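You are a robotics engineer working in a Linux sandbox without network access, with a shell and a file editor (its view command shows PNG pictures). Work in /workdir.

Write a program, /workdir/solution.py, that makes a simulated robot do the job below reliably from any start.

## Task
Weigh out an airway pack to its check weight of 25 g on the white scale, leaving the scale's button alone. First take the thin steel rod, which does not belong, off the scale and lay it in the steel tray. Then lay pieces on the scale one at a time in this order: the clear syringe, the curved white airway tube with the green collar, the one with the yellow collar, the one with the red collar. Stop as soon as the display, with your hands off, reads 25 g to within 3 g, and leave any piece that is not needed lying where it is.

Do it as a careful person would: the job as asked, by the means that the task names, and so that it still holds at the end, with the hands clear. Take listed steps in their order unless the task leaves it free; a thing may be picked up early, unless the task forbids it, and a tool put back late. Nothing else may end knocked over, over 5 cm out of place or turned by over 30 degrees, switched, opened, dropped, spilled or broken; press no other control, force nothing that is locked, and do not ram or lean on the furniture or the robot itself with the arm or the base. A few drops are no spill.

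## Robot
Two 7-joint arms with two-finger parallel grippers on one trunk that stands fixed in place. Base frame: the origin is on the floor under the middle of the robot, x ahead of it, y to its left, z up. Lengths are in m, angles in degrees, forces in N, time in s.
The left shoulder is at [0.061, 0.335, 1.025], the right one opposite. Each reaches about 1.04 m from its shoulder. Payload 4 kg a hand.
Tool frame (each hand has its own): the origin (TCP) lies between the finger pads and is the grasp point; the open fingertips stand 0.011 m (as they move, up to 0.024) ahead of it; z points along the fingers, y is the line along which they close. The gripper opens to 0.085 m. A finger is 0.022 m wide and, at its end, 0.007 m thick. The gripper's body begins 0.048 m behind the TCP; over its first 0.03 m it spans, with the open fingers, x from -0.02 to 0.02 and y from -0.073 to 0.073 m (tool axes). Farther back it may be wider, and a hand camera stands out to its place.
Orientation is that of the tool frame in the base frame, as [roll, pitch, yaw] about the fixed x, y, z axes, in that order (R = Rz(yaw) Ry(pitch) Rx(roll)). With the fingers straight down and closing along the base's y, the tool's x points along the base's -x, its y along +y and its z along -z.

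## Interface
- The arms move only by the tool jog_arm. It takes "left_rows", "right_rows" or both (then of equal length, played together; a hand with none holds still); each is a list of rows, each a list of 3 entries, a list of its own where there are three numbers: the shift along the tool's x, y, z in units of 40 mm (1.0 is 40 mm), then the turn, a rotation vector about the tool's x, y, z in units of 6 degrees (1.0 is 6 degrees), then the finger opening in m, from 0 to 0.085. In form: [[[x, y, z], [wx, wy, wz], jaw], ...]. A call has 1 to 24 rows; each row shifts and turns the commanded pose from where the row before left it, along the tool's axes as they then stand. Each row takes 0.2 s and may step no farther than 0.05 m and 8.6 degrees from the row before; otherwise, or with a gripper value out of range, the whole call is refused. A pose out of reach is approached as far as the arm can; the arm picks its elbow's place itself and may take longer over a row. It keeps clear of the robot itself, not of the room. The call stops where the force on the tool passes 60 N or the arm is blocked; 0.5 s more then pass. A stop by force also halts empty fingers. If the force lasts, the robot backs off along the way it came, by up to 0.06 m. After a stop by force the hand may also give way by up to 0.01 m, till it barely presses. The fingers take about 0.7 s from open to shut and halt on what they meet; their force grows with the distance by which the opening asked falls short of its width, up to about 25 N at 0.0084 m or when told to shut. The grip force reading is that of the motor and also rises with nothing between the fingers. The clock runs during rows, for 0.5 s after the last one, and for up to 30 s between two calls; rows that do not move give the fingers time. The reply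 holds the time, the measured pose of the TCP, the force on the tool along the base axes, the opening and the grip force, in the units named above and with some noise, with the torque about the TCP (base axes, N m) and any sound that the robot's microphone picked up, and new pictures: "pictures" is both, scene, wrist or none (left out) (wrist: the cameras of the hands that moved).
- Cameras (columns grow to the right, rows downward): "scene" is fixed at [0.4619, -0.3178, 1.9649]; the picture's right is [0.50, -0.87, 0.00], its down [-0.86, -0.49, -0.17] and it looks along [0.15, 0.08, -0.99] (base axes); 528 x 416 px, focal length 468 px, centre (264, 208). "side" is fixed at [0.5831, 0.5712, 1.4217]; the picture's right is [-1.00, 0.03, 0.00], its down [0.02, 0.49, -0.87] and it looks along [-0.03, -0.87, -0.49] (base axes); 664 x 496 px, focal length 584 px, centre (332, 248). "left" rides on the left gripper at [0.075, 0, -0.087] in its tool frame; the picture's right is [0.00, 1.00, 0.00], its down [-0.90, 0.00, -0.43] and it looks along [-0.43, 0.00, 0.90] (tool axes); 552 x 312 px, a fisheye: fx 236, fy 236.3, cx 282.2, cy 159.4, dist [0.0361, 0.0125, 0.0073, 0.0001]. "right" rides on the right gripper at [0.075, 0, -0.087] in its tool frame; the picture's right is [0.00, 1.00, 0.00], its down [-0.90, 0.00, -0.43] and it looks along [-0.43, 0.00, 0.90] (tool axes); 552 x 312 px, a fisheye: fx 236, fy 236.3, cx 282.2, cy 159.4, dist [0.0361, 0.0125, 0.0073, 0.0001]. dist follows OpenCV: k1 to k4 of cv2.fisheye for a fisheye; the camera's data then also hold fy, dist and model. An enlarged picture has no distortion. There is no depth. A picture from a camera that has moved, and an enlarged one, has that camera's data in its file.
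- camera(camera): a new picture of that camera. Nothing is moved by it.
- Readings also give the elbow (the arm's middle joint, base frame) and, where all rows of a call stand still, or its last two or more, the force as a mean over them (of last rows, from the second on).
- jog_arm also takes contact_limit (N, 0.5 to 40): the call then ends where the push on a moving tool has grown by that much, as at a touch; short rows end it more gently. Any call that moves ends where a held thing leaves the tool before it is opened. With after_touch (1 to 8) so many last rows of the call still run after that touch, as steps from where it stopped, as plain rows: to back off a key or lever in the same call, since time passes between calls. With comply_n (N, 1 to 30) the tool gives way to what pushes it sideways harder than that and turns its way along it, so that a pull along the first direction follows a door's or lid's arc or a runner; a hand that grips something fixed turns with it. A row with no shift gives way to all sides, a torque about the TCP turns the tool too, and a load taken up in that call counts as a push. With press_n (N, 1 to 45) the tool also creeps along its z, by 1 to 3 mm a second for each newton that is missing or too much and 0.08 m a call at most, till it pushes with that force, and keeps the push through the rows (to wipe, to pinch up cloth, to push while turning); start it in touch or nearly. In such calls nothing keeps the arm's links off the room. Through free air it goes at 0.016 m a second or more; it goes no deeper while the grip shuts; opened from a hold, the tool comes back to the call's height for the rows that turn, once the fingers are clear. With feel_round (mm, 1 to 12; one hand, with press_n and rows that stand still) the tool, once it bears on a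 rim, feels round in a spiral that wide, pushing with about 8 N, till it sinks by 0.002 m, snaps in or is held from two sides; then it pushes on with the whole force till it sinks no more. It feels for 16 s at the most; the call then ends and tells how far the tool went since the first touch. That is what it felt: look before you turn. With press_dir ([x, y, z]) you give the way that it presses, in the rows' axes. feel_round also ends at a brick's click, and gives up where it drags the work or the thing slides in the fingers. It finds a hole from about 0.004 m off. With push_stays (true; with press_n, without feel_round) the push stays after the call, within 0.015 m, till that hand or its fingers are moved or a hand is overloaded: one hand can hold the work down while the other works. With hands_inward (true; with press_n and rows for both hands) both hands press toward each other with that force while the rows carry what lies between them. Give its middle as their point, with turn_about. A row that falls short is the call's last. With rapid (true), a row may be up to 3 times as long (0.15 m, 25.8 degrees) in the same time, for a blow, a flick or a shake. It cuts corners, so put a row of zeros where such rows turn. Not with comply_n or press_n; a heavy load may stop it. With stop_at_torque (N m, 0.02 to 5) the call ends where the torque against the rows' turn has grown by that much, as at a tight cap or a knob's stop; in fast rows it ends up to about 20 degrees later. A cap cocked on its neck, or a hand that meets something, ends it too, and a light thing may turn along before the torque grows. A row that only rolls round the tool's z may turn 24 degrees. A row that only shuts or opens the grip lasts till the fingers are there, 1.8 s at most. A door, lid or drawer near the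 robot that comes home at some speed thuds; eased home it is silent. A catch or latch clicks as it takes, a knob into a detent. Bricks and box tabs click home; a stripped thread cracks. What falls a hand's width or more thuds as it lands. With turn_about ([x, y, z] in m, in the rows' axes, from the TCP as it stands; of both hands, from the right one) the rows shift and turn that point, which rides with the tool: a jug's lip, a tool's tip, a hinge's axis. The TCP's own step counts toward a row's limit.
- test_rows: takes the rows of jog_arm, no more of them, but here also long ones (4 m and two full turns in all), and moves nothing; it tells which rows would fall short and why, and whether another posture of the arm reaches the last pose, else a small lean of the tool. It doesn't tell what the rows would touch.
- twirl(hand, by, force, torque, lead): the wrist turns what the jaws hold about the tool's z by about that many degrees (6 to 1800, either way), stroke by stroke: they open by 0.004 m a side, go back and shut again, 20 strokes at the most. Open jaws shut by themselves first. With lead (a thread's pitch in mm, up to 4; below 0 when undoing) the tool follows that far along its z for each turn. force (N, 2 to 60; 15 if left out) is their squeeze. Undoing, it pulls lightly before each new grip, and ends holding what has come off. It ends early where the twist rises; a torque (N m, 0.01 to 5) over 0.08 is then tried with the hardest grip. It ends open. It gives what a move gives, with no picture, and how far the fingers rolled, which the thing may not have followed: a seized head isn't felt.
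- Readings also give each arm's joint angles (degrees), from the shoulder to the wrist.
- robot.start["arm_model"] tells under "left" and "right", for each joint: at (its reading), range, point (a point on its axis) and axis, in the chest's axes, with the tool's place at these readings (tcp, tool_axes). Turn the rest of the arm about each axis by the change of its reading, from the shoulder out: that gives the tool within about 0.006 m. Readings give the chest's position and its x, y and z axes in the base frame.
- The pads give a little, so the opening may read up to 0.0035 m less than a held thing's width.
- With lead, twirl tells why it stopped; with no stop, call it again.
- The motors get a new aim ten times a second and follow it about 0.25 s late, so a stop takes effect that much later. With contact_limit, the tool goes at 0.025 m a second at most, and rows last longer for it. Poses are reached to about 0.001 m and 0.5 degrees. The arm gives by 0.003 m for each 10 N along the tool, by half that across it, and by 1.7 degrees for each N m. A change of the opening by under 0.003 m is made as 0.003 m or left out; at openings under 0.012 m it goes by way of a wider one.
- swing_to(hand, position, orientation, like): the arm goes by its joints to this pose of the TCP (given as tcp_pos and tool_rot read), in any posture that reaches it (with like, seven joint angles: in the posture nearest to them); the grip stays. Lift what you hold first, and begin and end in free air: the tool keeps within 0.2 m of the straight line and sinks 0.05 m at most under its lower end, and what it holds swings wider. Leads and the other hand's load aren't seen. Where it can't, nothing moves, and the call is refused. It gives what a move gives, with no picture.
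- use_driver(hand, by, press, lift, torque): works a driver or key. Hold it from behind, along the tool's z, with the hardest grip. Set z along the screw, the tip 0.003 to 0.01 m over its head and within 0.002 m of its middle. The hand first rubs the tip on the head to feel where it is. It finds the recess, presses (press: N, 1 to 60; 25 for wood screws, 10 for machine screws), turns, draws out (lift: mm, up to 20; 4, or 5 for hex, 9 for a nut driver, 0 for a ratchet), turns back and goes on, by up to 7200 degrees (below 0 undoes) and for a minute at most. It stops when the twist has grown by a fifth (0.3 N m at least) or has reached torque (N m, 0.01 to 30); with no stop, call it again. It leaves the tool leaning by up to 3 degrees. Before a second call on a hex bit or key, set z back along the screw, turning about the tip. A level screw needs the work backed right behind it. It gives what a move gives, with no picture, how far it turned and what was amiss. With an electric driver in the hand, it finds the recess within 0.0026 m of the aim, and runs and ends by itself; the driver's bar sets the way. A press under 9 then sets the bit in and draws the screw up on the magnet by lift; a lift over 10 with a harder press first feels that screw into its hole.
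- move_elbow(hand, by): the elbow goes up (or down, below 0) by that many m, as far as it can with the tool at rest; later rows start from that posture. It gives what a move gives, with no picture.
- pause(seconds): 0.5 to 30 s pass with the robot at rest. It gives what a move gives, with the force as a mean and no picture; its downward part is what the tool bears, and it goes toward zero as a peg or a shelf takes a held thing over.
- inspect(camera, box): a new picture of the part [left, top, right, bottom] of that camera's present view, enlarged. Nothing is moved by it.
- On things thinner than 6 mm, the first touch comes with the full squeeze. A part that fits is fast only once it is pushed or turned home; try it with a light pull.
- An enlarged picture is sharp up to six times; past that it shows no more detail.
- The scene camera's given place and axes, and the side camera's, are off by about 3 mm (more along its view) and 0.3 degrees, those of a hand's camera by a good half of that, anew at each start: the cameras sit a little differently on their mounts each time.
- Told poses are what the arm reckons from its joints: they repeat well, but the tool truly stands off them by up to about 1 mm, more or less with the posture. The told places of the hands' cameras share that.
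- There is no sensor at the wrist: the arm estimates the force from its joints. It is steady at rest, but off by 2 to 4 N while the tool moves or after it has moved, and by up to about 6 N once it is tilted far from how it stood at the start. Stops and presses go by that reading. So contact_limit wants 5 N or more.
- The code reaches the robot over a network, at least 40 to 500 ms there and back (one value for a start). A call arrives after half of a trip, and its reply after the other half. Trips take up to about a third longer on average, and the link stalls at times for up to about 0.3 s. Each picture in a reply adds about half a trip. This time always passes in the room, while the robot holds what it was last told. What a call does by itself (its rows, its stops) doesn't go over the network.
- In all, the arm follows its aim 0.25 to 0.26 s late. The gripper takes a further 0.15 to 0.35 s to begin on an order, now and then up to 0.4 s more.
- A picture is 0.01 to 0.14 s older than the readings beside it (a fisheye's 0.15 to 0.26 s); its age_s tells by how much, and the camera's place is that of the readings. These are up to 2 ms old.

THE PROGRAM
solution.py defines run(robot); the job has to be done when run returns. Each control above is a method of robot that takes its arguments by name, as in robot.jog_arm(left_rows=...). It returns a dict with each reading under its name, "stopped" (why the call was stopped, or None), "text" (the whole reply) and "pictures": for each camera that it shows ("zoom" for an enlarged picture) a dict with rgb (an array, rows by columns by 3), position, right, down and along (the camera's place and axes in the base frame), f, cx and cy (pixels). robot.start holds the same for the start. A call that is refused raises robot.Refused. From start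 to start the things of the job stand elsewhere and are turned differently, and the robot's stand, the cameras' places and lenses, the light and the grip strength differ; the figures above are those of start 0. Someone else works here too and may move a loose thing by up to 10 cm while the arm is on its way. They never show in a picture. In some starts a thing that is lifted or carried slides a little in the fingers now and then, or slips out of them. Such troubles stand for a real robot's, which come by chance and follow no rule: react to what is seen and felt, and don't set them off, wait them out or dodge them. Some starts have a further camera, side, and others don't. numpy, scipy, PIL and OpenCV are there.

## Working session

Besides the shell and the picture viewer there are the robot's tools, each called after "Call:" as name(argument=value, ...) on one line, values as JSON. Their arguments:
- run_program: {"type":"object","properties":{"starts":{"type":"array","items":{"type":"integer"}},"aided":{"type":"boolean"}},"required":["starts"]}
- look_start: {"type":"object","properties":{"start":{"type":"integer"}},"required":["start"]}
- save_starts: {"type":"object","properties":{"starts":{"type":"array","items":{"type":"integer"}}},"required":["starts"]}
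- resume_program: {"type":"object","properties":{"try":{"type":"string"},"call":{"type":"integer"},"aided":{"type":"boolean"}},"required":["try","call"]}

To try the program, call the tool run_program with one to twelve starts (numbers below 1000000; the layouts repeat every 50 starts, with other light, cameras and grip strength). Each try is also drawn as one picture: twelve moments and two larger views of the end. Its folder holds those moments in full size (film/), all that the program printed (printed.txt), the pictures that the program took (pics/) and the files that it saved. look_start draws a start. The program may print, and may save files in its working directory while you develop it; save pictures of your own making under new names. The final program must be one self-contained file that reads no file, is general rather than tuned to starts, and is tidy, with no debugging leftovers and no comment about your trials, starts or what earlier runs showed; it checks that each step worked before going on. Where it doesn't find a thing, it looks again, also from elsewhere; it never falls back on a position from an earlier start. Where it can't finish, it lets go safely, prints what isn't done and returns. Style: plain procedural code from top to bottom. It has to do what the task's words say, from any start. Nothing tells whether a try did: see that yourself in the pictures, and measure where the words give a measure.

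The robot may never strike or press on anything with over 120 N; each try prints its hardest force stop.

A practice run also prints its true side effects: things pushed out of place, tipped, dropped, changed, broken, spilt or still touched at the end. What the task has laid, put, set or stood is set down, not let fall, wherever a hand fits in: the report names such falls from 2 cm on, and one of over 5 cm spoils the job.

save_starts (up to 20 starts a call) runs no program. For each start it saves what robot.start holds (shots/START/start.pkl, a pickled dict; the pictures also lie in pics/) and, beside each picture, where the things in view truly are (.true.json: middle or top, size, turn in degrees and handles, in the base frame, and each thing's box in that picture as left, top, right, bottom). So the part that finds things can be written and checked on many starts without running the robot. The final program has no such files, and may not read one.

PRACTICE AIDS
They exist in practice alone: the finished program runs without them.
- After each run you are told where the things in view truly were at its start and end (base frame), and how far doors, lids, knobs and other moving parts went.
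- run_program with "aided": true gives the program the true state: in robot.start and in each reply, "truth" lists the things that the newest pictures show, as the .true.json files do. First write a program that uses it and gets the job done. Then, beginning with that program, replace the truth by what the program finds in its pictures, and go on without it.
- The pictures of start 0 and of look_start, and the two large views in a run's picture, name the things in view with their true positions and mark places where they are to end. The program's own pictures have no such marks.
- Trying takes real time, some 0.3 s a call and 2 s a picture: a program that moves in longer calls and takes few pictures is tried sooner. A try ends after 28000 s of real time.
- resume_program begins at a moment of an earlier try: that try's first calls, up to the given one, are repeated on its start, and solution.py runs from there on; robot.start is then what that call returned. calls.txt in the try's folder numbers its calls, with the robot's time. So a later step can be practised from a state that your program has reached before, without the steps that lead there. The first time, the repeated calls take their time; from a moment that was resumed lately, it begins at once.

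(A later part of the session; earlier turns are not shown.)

```bash
cd /workdir && ls && cat build.sh && wc -l src/*.py && cat src/a_head.py src/b_shapes.py
```

```text
a1.py
a2.py
a3.py
a4.py
build.sh
clear.txt
data.py
dev.py
disp.pkl
false_0.pkl
false_1.pkl
find.pkl
font.txt
lib.py
mont.py
pics
plan_new.txt
runs
shots
show.py
show_log.py
solution.py
src
start0
t_bad.py
t_cams.py
t_clear.py
t_dig.py
t_dig2.py
t_false.py
t_false2.py
t_false3.py
t_field.py
t_find.py
t_local.py
t_mask.py
t_mean.py
t_over.py
t_over2.py
t_plan.py
t_read.py
t_read2.py
t_spread.py
t_stat.py
v
#!/bin/bash
cd /workdir
cat src/a_head.py src/b_shapes.py src/c_vision.py src/d_display.py src/e_arm.py src/f_plan.py src/g_track.py src/h_steps.py > solution.py
for x in "$@"; do cat src/x_$x.py >> solution.py; done
python3 -c "import ast;ast.parse(open('solution.py').read())" && wc -l solution.py
   40 src/a_head.py
  114 src/b_shapes.py
  202 src/c_vision.py
   40 src/d_display.py
  169 src/e_arm.py
  184 src/f_plan.py
  142 src/g_track.py
  209 src/h_steps.py
  114 src/x_aided.py
   40 src/x_log.py
    1 src/x_m1.py
    1 src/x_m2.py
    1 src/x_m3.py
    1 src/x_m4.py
  112 src/x_press.py
   40 src/x_trouble.py
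 1410 total
"""Weigh out an airway pack: rod into the tray, then pieces onto the scale until it reads 25 g.

A thing's pose is [x, y, yaw, side], where side is -1 for an airway that lies on its other face.
A hand's pose is [x, y, z, heading, pitch, roll]: heading is the way its camera side points, pitch
leans the fingers that way, and roll leans them sideways. Lengths are in m, angles in radians.
"""
import cv2
import numpy as np
from scipy.fft import next_fast_len
from scipy.ndimage import map_coordinates
from scipy.spatial.transform import Rotation

CHECK_WEIGHT, TOLERANCE = 25, 3
PIECES = ("syringe", "green", "yellow", "red")
HANDS = ("left", "right")
DEG = np.pi / 180

COUNTER_HEIGHT = 0.885
TOP = {"counter": 0.0, "scale": 0.018, "tray": 0.002}
HALF = {"scale": (0.11, 0.085), "tray": (0.12, 0.08)}
ROOM = {"scale": (-0.070, 0.110, -0.085, 0.085), "tray": (-0.112, 0.112, -0.072, 0.072)}
SLOT = {"rod": (0, 0, 0), "syringe": (0.045, 0, 0), "green": (0.045, 0.05, 0), "yellow": (0.045, 0.05, 0),
        "red": (-0.045, 0.02, 90 * DEG)}
BUTTON = (-0.086, -0.055)
DISPLAY = (-0.086, 0.0)
COLLARS = {"green": (0.4, 0.75, 0.55), "yellow": (1.05, 0.85, 0.3), "red": (0.9, 0.36, 0.37)}

TINT, RISE, EDGE = range(3)
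FAINT_EDGE = 0.015
HAND_BOX = [102, 0, 462, 300]

WRIST_TO_TCP = 0.3095
UPPER_ARM, FOREARM = 0.421, 0.3145
REACH = 0.727
REST_JOINTS = [-11, 8, 0, 111, 0, 61, 11]
TIP_GAP = 0.0015
TOUCH = 6
ATTEMPTS = 8


# ---------------------------------------------------------------- shapes

def airway(length):
    """Shape of a curved airway tube with its collar and flange at the -x end; it is taken across its whole bow."""
    spine = length * np.array([(-.5, -.095), (-.285, -.01), (-.11, .117), (.02, .164),
                               (.144, .164), (.267, .111), (.525, -.091)])
    low, high = spine[0] - (0, 0.013), spine[0] + (0, 0.013)
    body = [(*spine[a], *spine[b], 0.0065, 0.015) for a, b in ((2, 3), (3, 4), (4, 5), (5, 6), (0, 6), (0, 2), (1, 5))]
    body += [(*a, *b, 0.002, 0.018) for a, b in ((low, high), (low, spine[6] - 0.003), (high, spine[3] + (0, 0.004)))]
    grips = [(x, 0.12 * x, 7 * DEG, cost) for x, cost in ((0.004, 0), (-0.002, 0.3), (0.01, 0.3))]
    return dict(body=body, grips=grips, width=0.012 + 0.29 * length, axis=0.007, spine=spine)


# body: upright slabs with round ends (x0, y0, x1, y1, radius, height); grips: (x, y, direction, cost)
SHAPES = {
    "scale": dict(body=[(-0.093, v, 0.093, v, 0.017, 0.018) for v in np.linspace(-0.068, 0.068, 7)]
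                  + [(u, -0.068, u, 0.068, 0.017, 0.018) for u in (-0.093, 0.093)]
                  + [(*BUTTON, *BUTTON, 0.018, 0.026)], axis=0.018),
    "tray": dict(body=[(-0.116, v, 0.116, v, 0.004, 0.024) for v in (-0.076, 0.076)]
                 + [(u, -0.076, u, 0.076, 0.004, 0.024) for u in (-0.116, 0.116)], axis=0.024),
    "rod": dict(body=[(-0.071, 0, 0.071, 0, 0.005, 0.009)], width=0.009, axis=0.005,
                grips=[(-0.018, 0, 0, 0), (-0.032, 0, 0, .3), (0.002, 0, 0, .3)]),
    "syringe": dict(body=[(-0.045, 0, 0.046, 0, 0.008, 0.016), (0.037, -0.014, 0.037, 0.014, 0.002, 0.016)],
                    width=0.016, axis=0.008, grips=[(0, 0, 0, 0), (-0.018, 0, 0, .3), (0.014, 0, 0, .3)]),
    "green": airway(0.08),
    "yellow": airway(0.09),
    "red": airway(0.10),
}


def wrap(angle):
    return (angle + np.pi) % (2 * np.pi) - np.pi


def turned(points, angle):
    points, cos, sin = np.asarray(points, float), np.cos(angle), np.sin(angle)
    return np.stack([points[..., 0] * cos - points[..., 1] * sin, points[..., 0] * sin + points[..., 1] * cos], -1)


def placed(points, pose):
    """A thing's own points (n, 2) in the base frame, for one pose or an array of poses."""
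    pose = np.asarray(pose, float)[..., None, :]
    mirror = np.stack([np.ones_like(pose[..., 3]), pose[..., 3]], -1)
    return pose[..., :2] + turned(np.asarray(points, float) * mirror, pose[..., 2])


def local(points, pose):
    return turned(np.asarray(points) - pose[:2], -pose[2])


def beads(name):
    """Points along the middle of a piece, and the piece's radius at each."""
    rows = np.array([(*point, part[4]) for part in SHAPES[name]["body"] for point in
                     np.linspace(part[:2], part[2:4], 2 + int(np.hypot(*np.subtract(part[:2], part[2:4])) / 0.016))])
    return rows[:, :2], rows[:, 2]


def margin_in(points, target, pose):
    """How far points lie inside the part of the scale or tray where things may be laid."""
    u, v = np.moveaxis(local(points, pose), -1, 0)
    low_u, high_u, low_v, high_v = ROOM[target]
    return np.minimum(np.minimum(u - low_u, high_u - u), np.minimum(v - low_v, high_v - v))


def support(job, point):
    """What lies under a point: the scale, the tray or the bare counter."""
    for name, half in HALF.items():
        if name in job["poses"] and np.all(np.abs(local(point[:2], job["poses"][name])) < half):
            return name
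    return "counter"


def foot(job, name, pose):
    return job["level"] + (0 if name in ROOM else TOP[support(job, pose)])


def obstacles(job, names):
    """The slabs of these things in the base frame, with the heights of their tops, after one that is far away."""
    slabs = [np.array([[9.0, 9.0, 9.0, 9.0, 0.0, 9.0]])]
    for name in names:
        pose, body = job["poses"][name], np.array(SHAPES[name]["body"])
        slabs.append(np.column_stack([placed(body[:, :2], pose), placed(body[:, 2:4], pose),
                                      body[:, 4], body[:, 5] + foot(job, name, pose)]))
    return np.vstack(slabs)


def neighbours(job, name, floor):
    """The slabs of all other things that stand higher than the floor on which a piece lies."""
    slabs = obstacles(job, [other for other in job["poses"] if other != name])
    return slabs[slabs[:, 5] > floor + 0.001]


def gaps(points, slabs):
    """Distance, seen from above, from each point to each slab."""
    dx, dy = points[..., 0, None] - slabs[:, 0], points[..., 1, None] - slabs[:, 1]
    sx, sy = slabs[:, 2] - slabs[:, 0], slabs[:, 3] - slabs[:, 1]
    share = np.clip((dx * sx + dy * sy) / (sx * sx + sy * sy + 1e-12), 0, 1)
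    return np.hypot(dx - share * sx, dy - share * sy) - slabs[:, 4]


def room_round(name, poses, slabs):
    """Least distance, seen from above, from a piece in each of these poses to the slabs."""
    spots, radii = beads(name)
    return (gaps(placed(spots, poses), slabs).min(-1) - radii).min(-1)


def clearance(points, slabs):
    """Least distance from each set of points (..., n, 3) to the slabs."""
    flat = points.reshape(-1, 3)
    near = gaps(flat[::7], slabs).min(0) < 0.06
    near[0] = True
    return np.maximum(gaps(points, slabs[near]), points[..., 2, None] - slabs[near, 5]).min((-1, -2))
```

```bash
cd /workdir && cat src/c_vision.py src/d_display.py
```

```text
# ---------------------------------------------------------------- outlines

def stroke(points, weight, kind=EDGE, up=0.0, radius=0.0):
    """Marks along a line, as rows of (x, y, normal, height over the thing's axis, radius, kind, weight).

    The normal points to the line's left. With a radius the marks lie on the flank of a round body.
    """
    points = np.array(points, float)
    marks = []
        count = int(np.ceil(np.linalg.norm(b - a) / 0.003))
        normal = np.arctan2(b[0] - a[0], a[1] - b[1])
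        marks += [(*(a + (b - a) * (i + 0.5) / count), normal, up, radius, kind) for i in range(count)]
    return np.column_stack([marks, np.full(len(marks), weight / len(marks))])


def flanks(points, weight, radius, kind=EDGE):
    """Marks on both sides of a round body; their normals point outward, or inward if the radius is below 0."""
    return np.vstack([stroke(line, weight / 2, kind, radius=radius) for line in (points, points[::-1])])


def rod_part(start, end, weight, radius, kind=EDGE):
    return flanks([(start, 0), (end, 0)], weight, radius, kind)


def across(x, half, weight, kind=EDGE, up=0.0):
    """Marks across a thing's length; their normals point along +x, or along -x if half is below 0."""
    return stroke([(x, half), (x, -half)], weight, kind, up)


def rounded(half_x, half_y, corner):
    """A closed line, clockwise, round a rectangle with round corners."""
    arc = np.linspace(90, 0, 4) * DEG
    quarter = corner * np.column_stack([np.cos(arc), np.sin(arc)]) + (half_x - corner, half_y - corner)
    half = np.vstack([quarter, quarter[::-1] * (1, -1)])
    return np.vstack([half, -half, half[:1]])


def airway_outline(spine):
    way = (spine[1] - spine[0]) / np.linalg.norm(spine[1] - spine[0])
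    collar = spine[0] + np.outer((0.004, 0.019, 0.023), way)
    tip = turned((spine[-1] - spine[-2]) / np.linalg.norm(spine[-1] - spine[-2]), np.pi / 2)
    tube = np.vstack([collar[2], spine[2:]])
    return [flanks(tube, 1.5, 0.0055), flanks(tube, 3, -0.0055, RISE), flanks(tube, 1.5, 0.0105, RISE),
            stroke([spine[-1] - 0.005 * tip, spine[-1] + 0.005 * tip], 0.5, RISE),
            stroke([spine[0] - (0, 0.014), spine[0] + (0, 0.014)], 1, up=0.007),
            flanks(collar[:2], 0.7, 0.007), flanks(collar[:2], 2.5, 0.003, TINT)]


OUTLINES = {name: np.vstack(parts) for name, parts in {
    "scale": [stroke(rounded(0.11, 0.085, 0.017), 3), stroke(rounded(0.11, 0.085, 0.017)[::-1], 1, RISE),
              stroke(rounded(0.0118, 0.03, 0.001) + DISPLAY, 1, RISE),
              stroke(rounded(0.009, 0.009, 0.0089) + BUTTON, 1, RISE, up=0.003)],
    "tray": [stroke(rounded(0.118, 0.078, 0.012), 2), stroke(rounded(0.109, 0.069, 0.008), 1, up=-0.02)],
    "rod": [rod_part(-0.073, 0.018, 1.5, 0.0045), rod_part(-0.073, 0.018, 1, -0.003, RISE),
            rod_part(-0.073, 0.018, 1.5, 0.0075, RISE), rod_part(0.022, 0.056, 1, 0.0016),
            rod_part(0.024, 0.054, 1.5, 0.004, RISE), rod_part(0.058, 0.074, 0.7, 0.007, RISE),
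            across(-0.075, 0.004, 0.6), across(0.019, 0.004, 0.5), across(0.075, 0.005, 0.6),
            across(-0.078, -0.004, 0.4, RISE), across(0.078, 0.004, 0.4, RISE),
            rod_part(-0.095, -0.083, -1, 0.004), rod_part(0.083, 0.095, -1, 0.004)],
    "syringe": [rod_part(-0.037, 0.032, 2, 0.009), rod_part(-0.037, 0.032, 3, 0.0105, RISE),
                rod_part(-0.03, 0.03, -1.5, 0.002), rod_part(0.041, 0.051, 0.5, 0.011, RISE),
                across(-0.039, 0.006, 0.5), across(-0.04, -0.006, 0.6, RISE), across(-0.032, 0.005, 0.4, RISE),
                across(0.0375, 0.015, 1.5, up=0.005), across(0.0515, 0.006, 0.7), across(0.058, 0.007, 0.6, RISE),
                rod_part(-0.065, -0.053, -0.7, 0.009), rod_part(0.062, 0.074, -0.7, 0.009)],
    **{name: airway_outline(SHAPES[name]["spine"]) for name in COLLARS},
}.items()}


# ---------------------------------------------------------------- seeing

def project(picture, points):
    offset = np.asarray(points, float) - picture["position"]
    depth = np.maximum(offset @ picture["along"], 0.01)
    return np.stack([picture["cx"] + picture["f"] * (offset @ picture["right"]) / depth,
                     picture["cy"] + picture["f"] * (offset @ picture["down"]) / depth], -1)


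def lay_flat(picture, frame, height, xs, ys):
    """What a picture shows of a level plane, over a grid in a frame's axes, and where it shows anything."""
    grid = np.stack(np.meshgrid(xs, ys), -1)
    points = np.dstack([frame[:2] + turned(grid, frame[2]), np.full(grid.shape[:2], height)])
    pixels = (project(picture, points) - 0.5).astype(np.float32)
    image = cv2.remap(picture["rgb"], pixels, None, cv2.INTER_CUBIC, borderMode=cv2.BORDER_REPLICATE)
    return image.astype(np.float32), cv2.remap(picture["clear"], pixels, None, cv2.INTER_NEAREST) > 0


def tint(image, seen, name):
    """From -1 to 1, how much each pixel has the colour of an airway's collar."""
    if name not in COLLARS:
        return np.zeros(seen.shape)
    light = image.sum(-1)
    colour = image - np.median(image[seen & (light >= np.median(light[seen]))], 0)
    colour -= colour.mean(-1, keepdims=True)
    wanted = np.log(COLLARS[name]) - np.log(COLLARS[name]).mean()
    strength = colour @ wanted / np.linalg.norm(wanted)
    likeness = strength / (np.linalg.norm(colour, axis=-1) + 1e-6)
    return 2 * np.clip(strength / 0.25, 0, 1) * np.clip((likeness - 0.75) / 0.15, 0, 1) - 1


def fields(image, seen, name):
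    """Maps that marks are matched with: collar colour, rise of brightness, and edges of either sign."""
    image = np.log(cv2.GaussianBlur(image, (0, 0), 0.8) + 8)
    slope = cv2.Sobel(image, -1, 1, 0, scale=1 / 8) + 1j * cv2.Sobel(image, -1, 0, 1, scale=1 / 8)
    energy = (np.abs(slope) ** 2).mean(-1)
    energy = energy + max(FAINT_EDGE ** 2, 8 * np.median(energy[seen]))
    return np.array([tint(image, seen, name), slope.mean(-1) / np.sqrt(energy), (slope ** 2).mean(-1) / energy]) * seen


def marks_at(name, poses, lean):
    """Where a thing's marks appear on the plane of its axis, and the values that the fields should have there.

    Poses are [x, y, yaw, side, size]; lean is how far the line of sight runs sideways as it sinks.
    """
    marks = OUTLINES[name]
    poses = poses[:, None]
    angle = poses[..., 2] + poses[..., 3] * marks[:, 2]
    normal, lean = np.exp(1j * angle), complex(*lean)
    own = (marks[:, 0] + 1j * poses[..., 3] * marks[:, 1]) * np.exp(1j * poses[..., 2])
    flank = normal * marks[:, 4] * np.hypot(1, (lean / normal).real)
    spots = poses[..., 0] + 1j * poses[..., 1] + poses[..., 4] * (own + flank + lean * marks[:, 3])
    kinds = marks[:, 5].astype(int)
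    return spots, kinds, marks[:, 6] * normal ** kinds


def rough_poses(name, maps, grain, lean, yaws, reach):
    """The likeliest few poses of a thing, counted from the middle of the maps."""
    small = maps.reshape(3, -1, 3, maps.shape[2] // 3, 3).mean((2, 4))
    count = small.shape[1]
    spectra = np.fft.fft2(small)
    along = (np.arange(count) - (count - 1) / 2) * 3 * grain
    inside = np.hypot(*np.meshgrid(along, along)) <= reach
    poses = np.array([(0, 0, yaw, side, 1) for side in ((1, -1) if name in COLLARS else (1,)) for yaw in yaws])
    spots, kinds, values = marks_at(name, poses, lean)
    peaks = []
    for pose, spot, value in zip(poses, spots / (3 * grain), values):
        stencil = np.zeros(small.shape, complex)
        np.add.at(stencil, (kinds, np.round(spot.imag).astype(int), np.round(spot.real).astype(int)), value)
        match = np.fft.ifft2(sum(spectra[i] * np.fft.fft2(stencil[i]).conj() for i in set(kinds))).real * inside
        row, column = np.unravel_index(match.argmax(), match.shape)
        peaks.append((match[row, column], pose + (along[column], along[row], 0, 0, 0)))
    found = []
    for _, pose in sorted(peaks, key=lambda peak: -peak[0]):
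        if all(np.abs((pose - other) / (0.015, 0.015, 25 * DEG, 1, 1)).max() > 1 for other in found):
            found.append(pose)
    return found[:4]


def fit(name, maps, seen, grain, lean, pose):
    """Refine a pose; gives how well the visible marks match, their share of all marks, and the pose."""
    weights = np.maximum(OUTLINES[name][:, 6], 0)
    length = np.hypot(*OUTLINES[name][:, :2].T).max()
    moves = np.stack(np.meshgrid(*[(0, -1, 1)] * 3, 0, (0, -1, 1)), -1).reshape(-1, 5) / (1, 1, length, 1, 2 * length)
    moves[:, :2] = turned(moves[:, :2], pose[2])
    step = 2 * grain
    for _ in range(16):
        poses = pose + moves * step
        poses[:, 4] = np.clip(poses[:, 4], 0.95, 1.05)
        spots, kinds, values = marks_at(name, poses, lean)
        pixels = [axis / grain + (len(seen) - 1) / 2 for axis in (spots.imag, spots.real)]
        match = (map_coordinates(maps, [kinds + 0 * spots.real, *pixels], order=1) * values.conj()).real.sum(-1)
        best = match.argmax()
        pose, step = poses[best], step if best else step / 2
        if step < 0.4 * grain:
            break
    share = map_coordinates(seen, [axis[best] for axis in pixels], order=0) @ weights / weights.sum()
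    return match[best] / weights.sum() / max(share, 0.2), share, pose


def find(picture, name, height, middle, reach, yaws=None):
    """Look for a thing within reach of a point: (how well it matches, share of it in view, pose), best first."""
    grain = max(0.0015 if name in ROOM else 0.001, reach / 350)
    count = 3 * next_fast_len(int((reach + np.hypot(*OUTLINES[name][:, :2].T).max() + 0.02) / (1.5 * grain)))
    along = (np.arange(count) - (count - 1) / 2) * grain
    image, seen = lay_flat(picture, np.array([*middle, 0]), height, along, along)
    seen = cv2.erode(seen.astype(np.uint8), np.ones((5, 5))) > 0
    if seen.sum() < 1000:
        return []
    maps = fields(image, seen, name)
    eye = np.asarray(picture["position"])
    lean = (middle - eye[:2]) / (eye[2] - height)
    found = []
    for pose in rough_poses(name, maps, grain, lean, np.arange(0, 360, 5) * DEG if yaws is None else yaws, reach):
        match, share, pose = fit(name, maps, seen, grain, lean + pose[:2] / (eye[2] - height), pose)
        found.append((match, share, pose + (*middle, 0, 0, 0)))
    return sorted(found, key=lambda sighting: -sighting[0] * np.sqrt(sighting[1]))


def own_hand(job, hand, picture):
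    """The part of a hand camera's picture that its own fingers leave clear."""
    jaw = job["now"][hand + "_grip_width"]
    clear = np.ones(picture["rgb"].shape[:2], np.uint8)
    finger = finger_points(jaw)
    link = np.vstack([finger[-6:], [(x, y, -0.07) for x in (-0.02, 0.02) for y in (0.005, 0.045 + jaw / 3)]])
    palm = np.array([(x, y, z) for x in (-0.02, 0.02) for y in (-0.04, 0.04) for z in (-0.05, -0.08)])
    for part in (finger[:-6], finger[-12:], link, palm):
        for mirror in (1, -1):
            pixels = project(picture, in_base(part * (1, mirror, 1), hand_pose(job, hand)))
            cv2.fillConvexPoly(clear, cv2.convexHull(np.round(pixels).astype(np.int32)), 0)
    return cv2.erode(clear, np.ones((9, 9)))


# ---------------------------------------------------------------- the display

# The ten digits, each ten cells wide, then a space and the "g"; a cell is 1.2 mm on the display.
FONT = np.array([[".+#".index(cell) for cell in row] for row in """
...++++......+++.......++++.....+++++........+++...++++++++....++++....++++++++....+##++.....++++...................
.+######....+###+....+######...+######......+###...#######+..+######..+########+.+######+..+######..................
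.####+##+..#####+...+####+##+.+###++##++...+####...##++++....####+##+..+++++###+.###++###++###++##+.................
+##+..##+..+#+##+...+##...###++##...###+...#####...##+.......##+...+........##+.+##+..+##++##...###+.......+##+++#+.
+##...+##+...+##+.........###+......##++..+##+##...##++++....##............+##...##+..+##++##...+##+......+########.
+##...+##+...+##+........+##+....++###+..++#++##...#######+.+##+###+......+##+...+######+.+##...###+.....+###+.+###.
+##...+##+...+##+.......+###.....####+...+#+++##..+########++#######++....##+....+######..+###++###+.....+##+..+###.
+##...+##+...+##+......###+......++###+.+##..+##....+...+##++##+..###+...+##+....###++###+.+#######+.....+##+..+###.
+##...+##+...+##+.....+##+..........###+###++####+......+###+##...+##+...###+...+##+..+##+..++++###+.....+##+..+###.
+##+..##++...+##+....+##+.....+++...+##+##########.++...+###.##...+##+...##+....###+..+##+......###+.....+##+..+###.
.##+++##+....+##+...+###+.....+##+++###+.+++++##+++##+++###+.##++.###+..+##+....+##+..+##++##+++##+......+###+.+###.
.+######...########++########+.#######+......+##...#######+..+######+...+##+.....#######+..#######........+########.
..+###+....+#######++########+.++####+........+#....+####+....+####+....+#+.......+####+....+###+..........+##++###.
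""".split()], np.float32)


def printed(grams):
    """How the display looks with this reading, at three pixels to a cell."""
    line = np.hstack([FONT[:, 10 * int(digit):][:, :10] for digit in str(grams)] + [FONT[:, 100:]])
    side = (42 - line.shape[1]) // 2
    return cv2.GaussianBlur(np.kron(np.pad(line, ((1, 0), (side, side))), np.ones((3, 3), np.float32)), (0, 0), 1)


def read_digits(picture, scale, height):
    """The grams that fit the display best, and their lead over the next best; no lead if it is not legible."""
    grain = 0.0004 * scale[4]
    frame = np.array([*(scale[:2] + scale[4] * turned(DISPLAY, scale[2])), scale[2] - np.pi / 2])
    image, seen = lay_flat(picture, frame, height, np.arange(-70, 71) * grain, np.arange(32, -24, -1) * grain)
    grey = cv2.GaussianBlur(image.mean(-1), (0, 0), 0.7)
    ink = cv2.morphologyEx(grey, cv2.MORPH_CLOSE, np.ones((17, 17))) - grey
    misfits = [1 - cv2.matchTemplate(ink, printed(grams), cv2.TM_CCOEFF_NORMED).max() for grams in range(100)]
    best, second = np.sort(misfits)[:2]
    legible = best < 0.2 and seen[6:-6, 12:-12].mean() > 0.98
    return int(np.argmin(misfits)), second / best - 1 if legible else 0
```

```bash
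cd /workdir && cat src/e_arm.py src/f_plan.py
```

```text
# ---------------------------------------------------------------- the arms

def tool_axes(pose):
    """Rotation matrices of hand poses."""
    pose = np.asarray(pose, float)
    angles = np.stack([pose[..., 3], pose[..., 5], -pose[..., 4]], -1)
    axes = Rotation.from_euler("ZXY", angles.reshape(-1, 3)).as_matrix() * (1, -1, -1)
    return axes.reshape(pose.shape[:-1] + (3, 3))


def in_base(points, pose):
    pose = np.asarray(pose, float)
    return pose[..., None, :3] + points @ np.swapaxes(tool_axes(pose), -1, -2)


def tip_ahead(jaw):
    """How far the fingertips stand ahead of the TCP; they swing forward as they close."""
    return np.sqrt(0.0571 ** 2 - (jaw / 2 - 0.0049) ** 2) - 0.0324


def finger_points(jaw):
    """Points on one finger, from its tip back to its knuckle, in the tool frame."""
    sections = [(0, 0.011, 0, 0.007), (0.007, 0.011, 0, 0.0135), (0.02, 0.011, 0, 0.0135), (0.038, 0.019, 0, 0.032)]
    return np.array([(x, jaw / 2 + y, tip_ahead(jaw) - back) for back, half, *sides in sections
                     for x in (-half, 0, half) for y in sides])


def hand_points(jaw):
    half = np.vstack([finger_points(jaw), [(-0.014, 0.069, -0.07), (0.014, 0.069, -0.07), (-0.054, 0.018, -0.08),
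                                           (-0.054, 0.018, -0.13), (0.098, 0.015, -0.1), (-0.046, 0.02, -0.19)]])
    return np.vstack([half, half * (1, -1, 1)])


def lowest(pose, jaw):
    return in_base(hand_points(jaw), pose)[..., 2].min(-1)


def shoulder(job, hand):
    return np.add(job["robot"].start["chest position"], job["robot"].start["arm_model"][hand]["point"][1])


def outward(job, hand, point):
    offset = np.asarray(point)[..., :2] - shoulder(job, hand)[:2]
    return np.arctan2(offset[..., 1], offset[..., 0])


def strain(job, hand, pose):
    """A cost for how awkward hand poses are for the arm; infinite where it cannot take them."""
    ahead = tool_axes(pose)[..., 2]
    arm = pose[..., :3] - WRIST_TO_TCP * ahead - shoulder(job, hand)
    span = np.linalg.norm(arm, axis=-1)
    bend = np.arccos(np.clip((span ** 2 + FOREARM ** 2 - UPPER_ARM ** 2) / (2 * span * FOREARM), -1, 1))
    slope, way = np.arcsin(arm[..., 2] / span) - bend, np.arctan2(arm[..., 1], arm[..., 0])
    forearm = np.stack([np.cos(slope) * np.cos(way), np.cos(slope) * np.sin(way), np.sin(slope)], -1)
    wrist = np.arccos(np.clip((forearm * ahead).sum(-1), -1, 1))
    twist = np.abs(wrap(pose[..., 3] - outward(job, hand, pose)))
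    cost = (np.maximum(span - 0.69, 0) / 0.035) ** 2 + np.maximum(1 - wrist / (20 * DEG), 0) ** 2 + (twist / 2) ** 2
    return np.where((span < REACH) & (span > 0.3) & (twist < 125 * DEG) & (wrist < 105 * DEG), cost, np.inf)


def hand_pose(job, hand):
    """The measured pose, with the heading counted on from the last one that was asked for."""
    axes = Rotation.from_euler("xyz", job["now"][hand + "_tool_rot"], degrees=True).as_matrix() * (1, -1, -1)
    heading, roll, pitch = Rotation.from_matrix(axes).as_euler("ZXY")
    heading = job["heading"][hand] + wrap(heading - job["heading"][hand])
    return np.array([*job["now"][hand + "_tcp_pos"], heading, -pitch, roll])


def raised(pose, up, back=0.0):
    """A hand pose moved straight up, and back along its fingers."""
    pose = np.array(pose, float)
    pose[..., :3] += np.array([0, 0, up]) - back * tool_axes(pose)[..., 2]
    return pose


def rows_through(job, hand, poses, jaw, step, turn):
    """Rows that lead through these poses, and the heading that each row ends with."""
    path = [hand_pose(job, hand)]
    for pose in poses:
        pose, way = np.array(pose, float), outward(job, hand, pose)
        pose[3] = way + wrap(pose[3] - way)
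        change = pose - path[-1]
        count = max(np.linalg.norm(change[:3]) / step, np.linalg.norm(change[3:]) / turn, 1)
        path.extend(np.linspace(path[-1], pose, int(np.ceil(count)) + 1)[1:])
    rows = []
    for here, there in zip(path, path[1:]):
        axes = tool_axes(here)
        spin = Rotation.from_matrix(axes.T @ tool_axes(there)).as_rotvec()
        rows.append([(axes.T @ (there - here)[:3] / 0.04).tolist(), (spin / (6 * DEG)).tolist(), float(jaw)])
    return rows, [pose[3] for pose in path[1:]]


def in_reach(job, hand, poses):
    for step, turn in ((0.15, 25 * DEG), (1.0, 90 * DEG)):
        rows, _ = rows_through(job, hand, poses, job["jaw"][hand], step, turn)
        if len(rows) <= 24:
            return "every row is in reach" in job["robot"].test_rows(**{hand + "_rows": rows})["text"]
    return False


def move(job, hand, poses, jaw=None, step=0.03, **options):
    """Take a hand through these poses and let it settle; False if it was stopped on the way."""
    jaw = job["jaw"][hand] = job["jaw"][hand] if jaw is None else jaw
    rows, headings = rows_through(job, hand, poses, jaw, step, 6.5 * DEG)
    rows += [[[0, 0, 0], [0, 0, 0], float(jaw)]] * 2
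    headings += [hand_pose(job, hand)[3] if not headings else headings[-1]] * 2
    for first in range(0, len(rows), 24):
        job["now"] = job["robot"].jog_arm(**{hand + "_rows": rows[first:first + 24]}, **options)
        job["heading"][hand] = np.mean(headings[first:first + 24])
        if job["now"]["stopped"]:
            return False
    return True


def arrived(job, hand, pose):
    here = hand_pose(job, hand)
    return np.linalg.norm(here[:3] - pose[:3]) < 0.006 and np.abs(wrap(here[3:] - pose[3:])).max() < 3 * DEG


def rest_pose(job, hand):
    x, y, _ = shoulder(job, hand)
    return np.array([x + 0.33, y * 1.2, job["level"] + 0.11, 0, 0, 0])


def route(job, hand, pose):
    """Way of an empty hand to a pose: above all the things, and below the wall cabinet."""
    here = hand_pose(job, hand)
    if np.linalg.norm(here[:2] - pose[:2]) < 0.02 and abs(wrap(here[3] - pose[3])) < 20 * DEG:
        return [pose]
    ends = []
    for end in (here, pose):
        height = lowest(end, job["jaw"][hand]) - job["level"]
        ends.append(raised(end, np.clip(height, 0.06, 0.14) - height))
    return ends + [pose]


def park(job, hand):
    """Draw a hand back, and bring its arm into the upright posture that leaves every joint room to turn."""
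    rest = rest_pose(job, hand)
    if arrived(job, hand, rest):
        return
    move(job, hand, route(job, hand, rest))
    if np.abs(np.subtract(job["now"][hand + "_joint angles"], REST_JOINTS)).max() > 35:
        try:
            job["now"] = job["robot"].swing_to(hand=hand, position=rest[:3].tolist(), orientation=[180, 0, 0],
                                               like=REST_JOINTS)
            job["heading"][hand] = 0
        except job["robot"].Refused:
            job["now"] = job["robot"].move_elbow(hand=hand, by=0.2)


def park_both(job):
    for hand in HANDS:
        park(job, hand)


def other_hand(hand):
    return HANDS[hand == "left"]


def travel(job, hand, pose, jaw=None):
    """Take an empty hand to a pose, with the other one out of its way."""
    park(job, other_hand(hand))
    move(job, hand, route(job, hand, pose), jaw)
    if not arrived(job, hand, pose):
        move(job, hand, [pose])
    return arrived(job, hand, pose)


# ---------------------------------------------------------------- planning

def wall_cost(job, points):
    """Things stand in front of the wall, so it is best to go no farther back than they do."""
    scale = job["poses"]["scale"]
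    slabs = obstacles(job, job["poses"])[1:]
    known = (np.maximum(local(slabs[:, :2], scale), local(slabs[:, 2:4], scale))[:, 0] + slabs[:, 4]).max()
    return (np.maximum(local(points[..., :2], scale)[..., 0].max(-1) - known, 0) / 0.025) ** 2


def crowding(room, wanted):
    return np.where(room > 0.001, 4 * np.maximum(1 - room / wanted, 0) ** 2, np.inf)


def grasps(job, hand, name, pitch):
    """The best ways for a hand at this pitch to take a piece.

    The jaws may be set askew to a piece that cannot be reached squarely: closing turns it into line.
    Each way is (cost, hand pose, opening, the piece's pose once it is gripped).
    """
    shape, pose = SHAPES[name], job["poses"][name]
    floor = foot(job, name, pose)
    grid = np.meshgrid(range(len(shape["grips"])), (0, np.pi), np.arange(-50, 51, 10) * DEG, np.array((-8, 0, 8)) * DEG)
    index, flip, skew, roll = (axis.ravel() for axis in grid)
    grips = np.array(shape["grips"])[index]
    point = placed(grips[:, :2], pose)
    heading = pose[2] + pose[3] * grips[:, 2] + flip + skew
    hands = np.column_stack([point, 0 * roll, heading, pitch + 0 * roll, roll])
    hands[:, 2] = floor + TIP_GAP - lowest(hands, shape["width"])
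    ahead = tool_axes(hands)[:, :, 2]
    depth = (hands[:, 2] - floor - shape["axis"]) / -ahead[:, 2]
    hands[:, :2] += turned((0.007 * np.sin(pitch), 0), heading) - ahead[:, :2] * depth[:, None]
    cost = (grips[:, 3] + np.abs(skew) / (9 * DEG) + np.abs(roll) / (8 * DEG) * (0.6 + 40 * shape["width"]) ** 2 / 2
            + ((pitch - 15 * DEG) / (28 * DEG)) ** 2 + strain(job, hand, raised(hands, 0.04)))
    best = [i for i in np.argsort(cost)[:30] if np.isfinite(cost[i])]
    if not best:
        return []
    hands, cost, point, skew = hands[best], cost[best], point[best], skew[best]
    held = np.column_stack([point + turned(pose[:2] - point, skew), pose[2] + skew, pose[3] + 0 * skew])
    own, others = obstacles(job, [name]), neighbours(job, name, floor)
    cost = cost + 3 * ((room_round(name, held, others) < 0.003) & (np.abs(skew) > 1e-3))
    openings = shape["width"] + np.array((0.01, 0.016, 0.024, 0.032, 0.042))
    points = [in_base(hand_points(jaw), hands) for jaw in openings]
    closing = np.minimum.accumulate([clearance(each, others) for each in points])
    room = np.minimum(closing, [clearance(each, own) for each in points])
    extra = crowding(room, 0.01) + np.outer(openings, 10 + 150 * np.abs(np.sin(hands[:, 5])))
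    cost = cost + extra.min(0) + wall_cost(job, in_base(hand_points(0.04), hands))
    return [(cost[i], hands[i], openings[extra[:, i].argmin()], held[i])
            for i in np.argsort(cost)[:4] if np.isfinite(cost[i])]


def free_places(job, name, target, side):
    """Poses in which a piece lies wholly on the target and clear of the rest, with a cost for each."""
    frame = job["poses"][target]
    u, v, yaw = (axis.ravel() for axis in np.meshgrid(np.arange(-0.05, 0.071, 0.005), np.arange(-0.06, 0.061, 0.005),
                                                      np.arange(0, 360, 10) * DEG))
    poses = np.column_stack([placed(np.column_stack([u, v]), frame), frame[2] + yaw, side + 0 * yaw])
    spots, radii = beads(name)
    margin = (margin_in(placed(spots, poses), target, frame) - radii).min(-1)
    slot_u, slot_v, slot_yaw = SLOT[name]
    cost = (crowding(margin - 0.002, 0.012) + np.hypot(u - slot_u, np.abs(v) - slot_v) / 0.025
            + 3 * np.sin(yaw - slot_yaw) ** 2)
    keep = np.isfinite(cost)
    others = obstacles(job, [other for other in job["poses"] if other != name and other not in ROOM])
    return poses[keep], cost[keep] + crowding(room_round(name, poses[keep], others) - 0.002, 0.012)


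def best_place(job, hand, name, target, places, grasp, held, rise):
    """Where to lay a piece that is held like this: (cost, hand pose, the piece's pose), or None."""
    poses, cost = places
    turn = poses[:, 2] - held[2]
    hands = np.tile(grasp, (len(poses), 1))
    hands[:, :2] = poses[:, :2] + turned(grasp[:2] - held[:2], turn)
    hands[:, 2] += rise
    hands[:, 3] += turn
    cost = cost + strain(job, hand, raised(hands, 0.035))
    best = [i for i in np.argsort(cost)[:300] if np.isfinite(cost[i])]
    if not best:
        return None
    slabs = neighbours(job, name, job["level"] + TOP[target])
    points = in_base(hand_points(SHAPES[name]["width"] + 0.012), hands[best])
    total = cost[best] + crowding(clearance(points, slabs) - 0.002, 0.008) + wall_cost(job, points)
    pick = best[total.argmin()]
    return (total.min(), hands[pick], poses[pick]) if np.isfinite(total.min()) else None


def plans(job, name, target):
    """Ways to bring a piece to its target, the best first; the way a hand is lined up for is preferred."""
    pose = job["poses"][name]
    places = free_places(job, name, target, pose[3])
    rise = job["level"] + TOP[target] - foot(job, name, pose)
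    options = []
    for hand in HANDS:
        here = hand_pose(job, hand)
        for pitch in np.arange(0, 51, 5) * DEG:
            for cost, grasp, jaw, held in grasps(job, hand, name, pitch):
                change = np.linalg.norm(wrap(grasp[3:] - here[3:])) * 3 + np.linalg.norm(grasp[:2] - here[:2]) * 3
                options.append((cost + min(change, 1.5), hand, grasp, jaw, held))
    found = []
    for cost, hand, grasp, jaw, held in sorted(options, key=lambda option: option[0]):
        if len(found) >= 6 and cost > min(plan["cost"] for plan in found) - 0.5:
            break
        place = best_place(job, hand, name, target, places, grasp, held, rise)
        if place:
            found.append(dict(cost=cost + place[0], hand=hand, grasp=grasp, jaw=jaw, held=held, rise=rise,
                              release=place[1], laid=place[2]))
    return sorted(found, key=lambda plan: plan["cost"])


def best_slide(job, name):
    """How to draw a piece to where it lies freer and nearer: (hand, pose of its shut fingers, shift), or None."""
    pose, scale = job["poses"][name], job["poses"]["scale"]
    floor = foot(job, name, pose)
    others = neighbours(job, name, floor)
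    shifts = np.pad(turned((0.035, 0), np.arange(0, 360, 15) * DEG), ((0, 0), (0, 2)))
    now, midway, then = (room_round(name, pose + share * shifts, others) for share in (0, 0.4, 1))
    depth = local(pose[:2] + shifts[:, :2], scale)[:, 0]
    cost = (np.linalg.norm(pose[:2] + shifts[:, :2], axis=1) / 0.03 - np.minimum(then, 0.03) / 0.005
            + 10 * (midway < np.minimum(now, 0.003) - 0.001) + np.maximum(np.abs(depth) - HALF["scale"][0], 0) / 0.004)
    shift = shifts[cost.argmin(), :2]
    grid = np.meshgrid(np.arange(0, 51, 10) * DEG, np.arange(-60, 61, 15) * DEG, (0, 0.1, 0.2))
    pitch, turn, aside = (axis.ravel() for axis in grid)
    point = placed([SHAPES[name]["grips"][0][:2]], pose) + np.outer(aside, shift)
    options = []
    for hand in HANDS:
        poses = np.column_stack([point, 0 * pitch, outward(job, hand, point) + turn, pitch, 0 * pitch])
        poses[:, :2] -= turned(np.outer(tip_ahead(0) * np.sin(pitch) - 0.011 * np.cos(pitch) * (pitch > 0), (1, 0)),
                               poses[:, 3])
        poses[:, 2] = floor + 2 * SHAPES[name]["axis"] - lowest(poses, 0)
        cost = (strain(job, hand, raised(poses, 0.04)) + (pitch / (25 * DEG)) ** 2 + 10 * aside
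                + crowding(clearance(in_base(hand_points(0), poses), others), 0.005))
        options.append((cost.min(), hand, poses[cost.argmin()], shift))
    best = min(options, key=lambda option: option[0])
    return best[1:] if np.isfinite(best[0]) else None


def carried(held, grasp, hands):
    """The pose of a piece that was taken at held by a hand at grasp, once the hand has gone elsewhere."""
    turn = hands[..., 3:4] - grasp[3]
    place = hands[..., :2] + turned(held[:2] - grasp[:2], turn[..., 0])
    return np.concatenate([place, held[2] + turn, held[3] + 0 * turn], -1)


def carry_path(job, name, start, held, end):
    """Poses from start to over the end that keep the piece and the fingers just above what they pass."""
    end = np.array(end)
    end[3] = start[3] + wrap(end[3] - outward_mean(start, end)) - wrap(start[3] - outward_mean(start, end))
    count = int(max(np.linalg.norm(end[:2] - start[:2]) / 0.02, abs(end[3] - start[3]) / (6 * DEG))) + 2
    path = np.linspace(start, end, count)
    hand = in_base(hand_points(SHAPES[name]["width"]), path)
    bottom = hand[..., 2].min(-1)
    piece = placed(beads(name)[0], carried(held, start, path))
    points = np.concatenate([hand[..., :2], piece], 1)
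    above = np.concatenate([hand[..., 2] - bottom[:, None], 0 * piece[..., 0]], 1)
    slabs = neighbours(job, name, job["level"])
    under = np.where(gaps(points, slabs) < 0.025, slabs[:, 5], job["level"]).max(-1)
    needed = np.maximum((under - above).max(-1) + 0.013, job["level"] + 0.025)
    needed = np.array([needed[max(i - 1, 0):i + 2].max() for i in range(count)])
    path[:, 2] += needed - bottom
    return list(path)


def outward_mean(start, end):
    return np.arctan2(start[1] + end[1], start[0] + end[0]) * 0.5


def vantage(job, point):
    """Hand poses, the easiest first, from which a hand's camera has a point of the counter in open view."""
    options = []
    for hand in HANDS:
        pitch, turn = (axis.ravel() for axis in np.meshgrid(np.arange(0, 51, 10) * DEG, np.arange(-60, 61, 15) * DEG))
        poses = np.column_stack([0 * pitch, 0 * pitch, job["level"] + 0.13 + 0 * pitch,
                                 outward(job, hand, point) + turn, pitch, 0 * pitch])
        eye, ahead = np.moveaxis(in_base(np.array([(0.075, 0, -0.087), (-0.125, 0, 0.893)]), poses), 1, 0)
        ray = ahead - eye
        poses[:, :2] = point - (eye + ray * ((job["level"] - eye[:, 2]) / ray[:, 2])[:, None])[:, :2]
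        cost = strain(job, hand, poses) + ((pitch - 20 * DEG) / (20 * DEG)) ** 2 + np.abs(turn) * 0.3
        if "scale" in job["poses"]:
            cost += 0.5 * np.abs(wrap(poses[:, 3] - job["poses"]["scale"][2]))
        cost += np.linalg.norm(poses[:, :2] - hand_pose(job, hand)[:2], axis=1)
        options += [(cost[i], hand, poses[i]) for i in np.argsort(cost)[:2] if np.isfinite(cost[i])]
    return [option[1:] for option in sorted(options, key=lambda option: option[0])]
```

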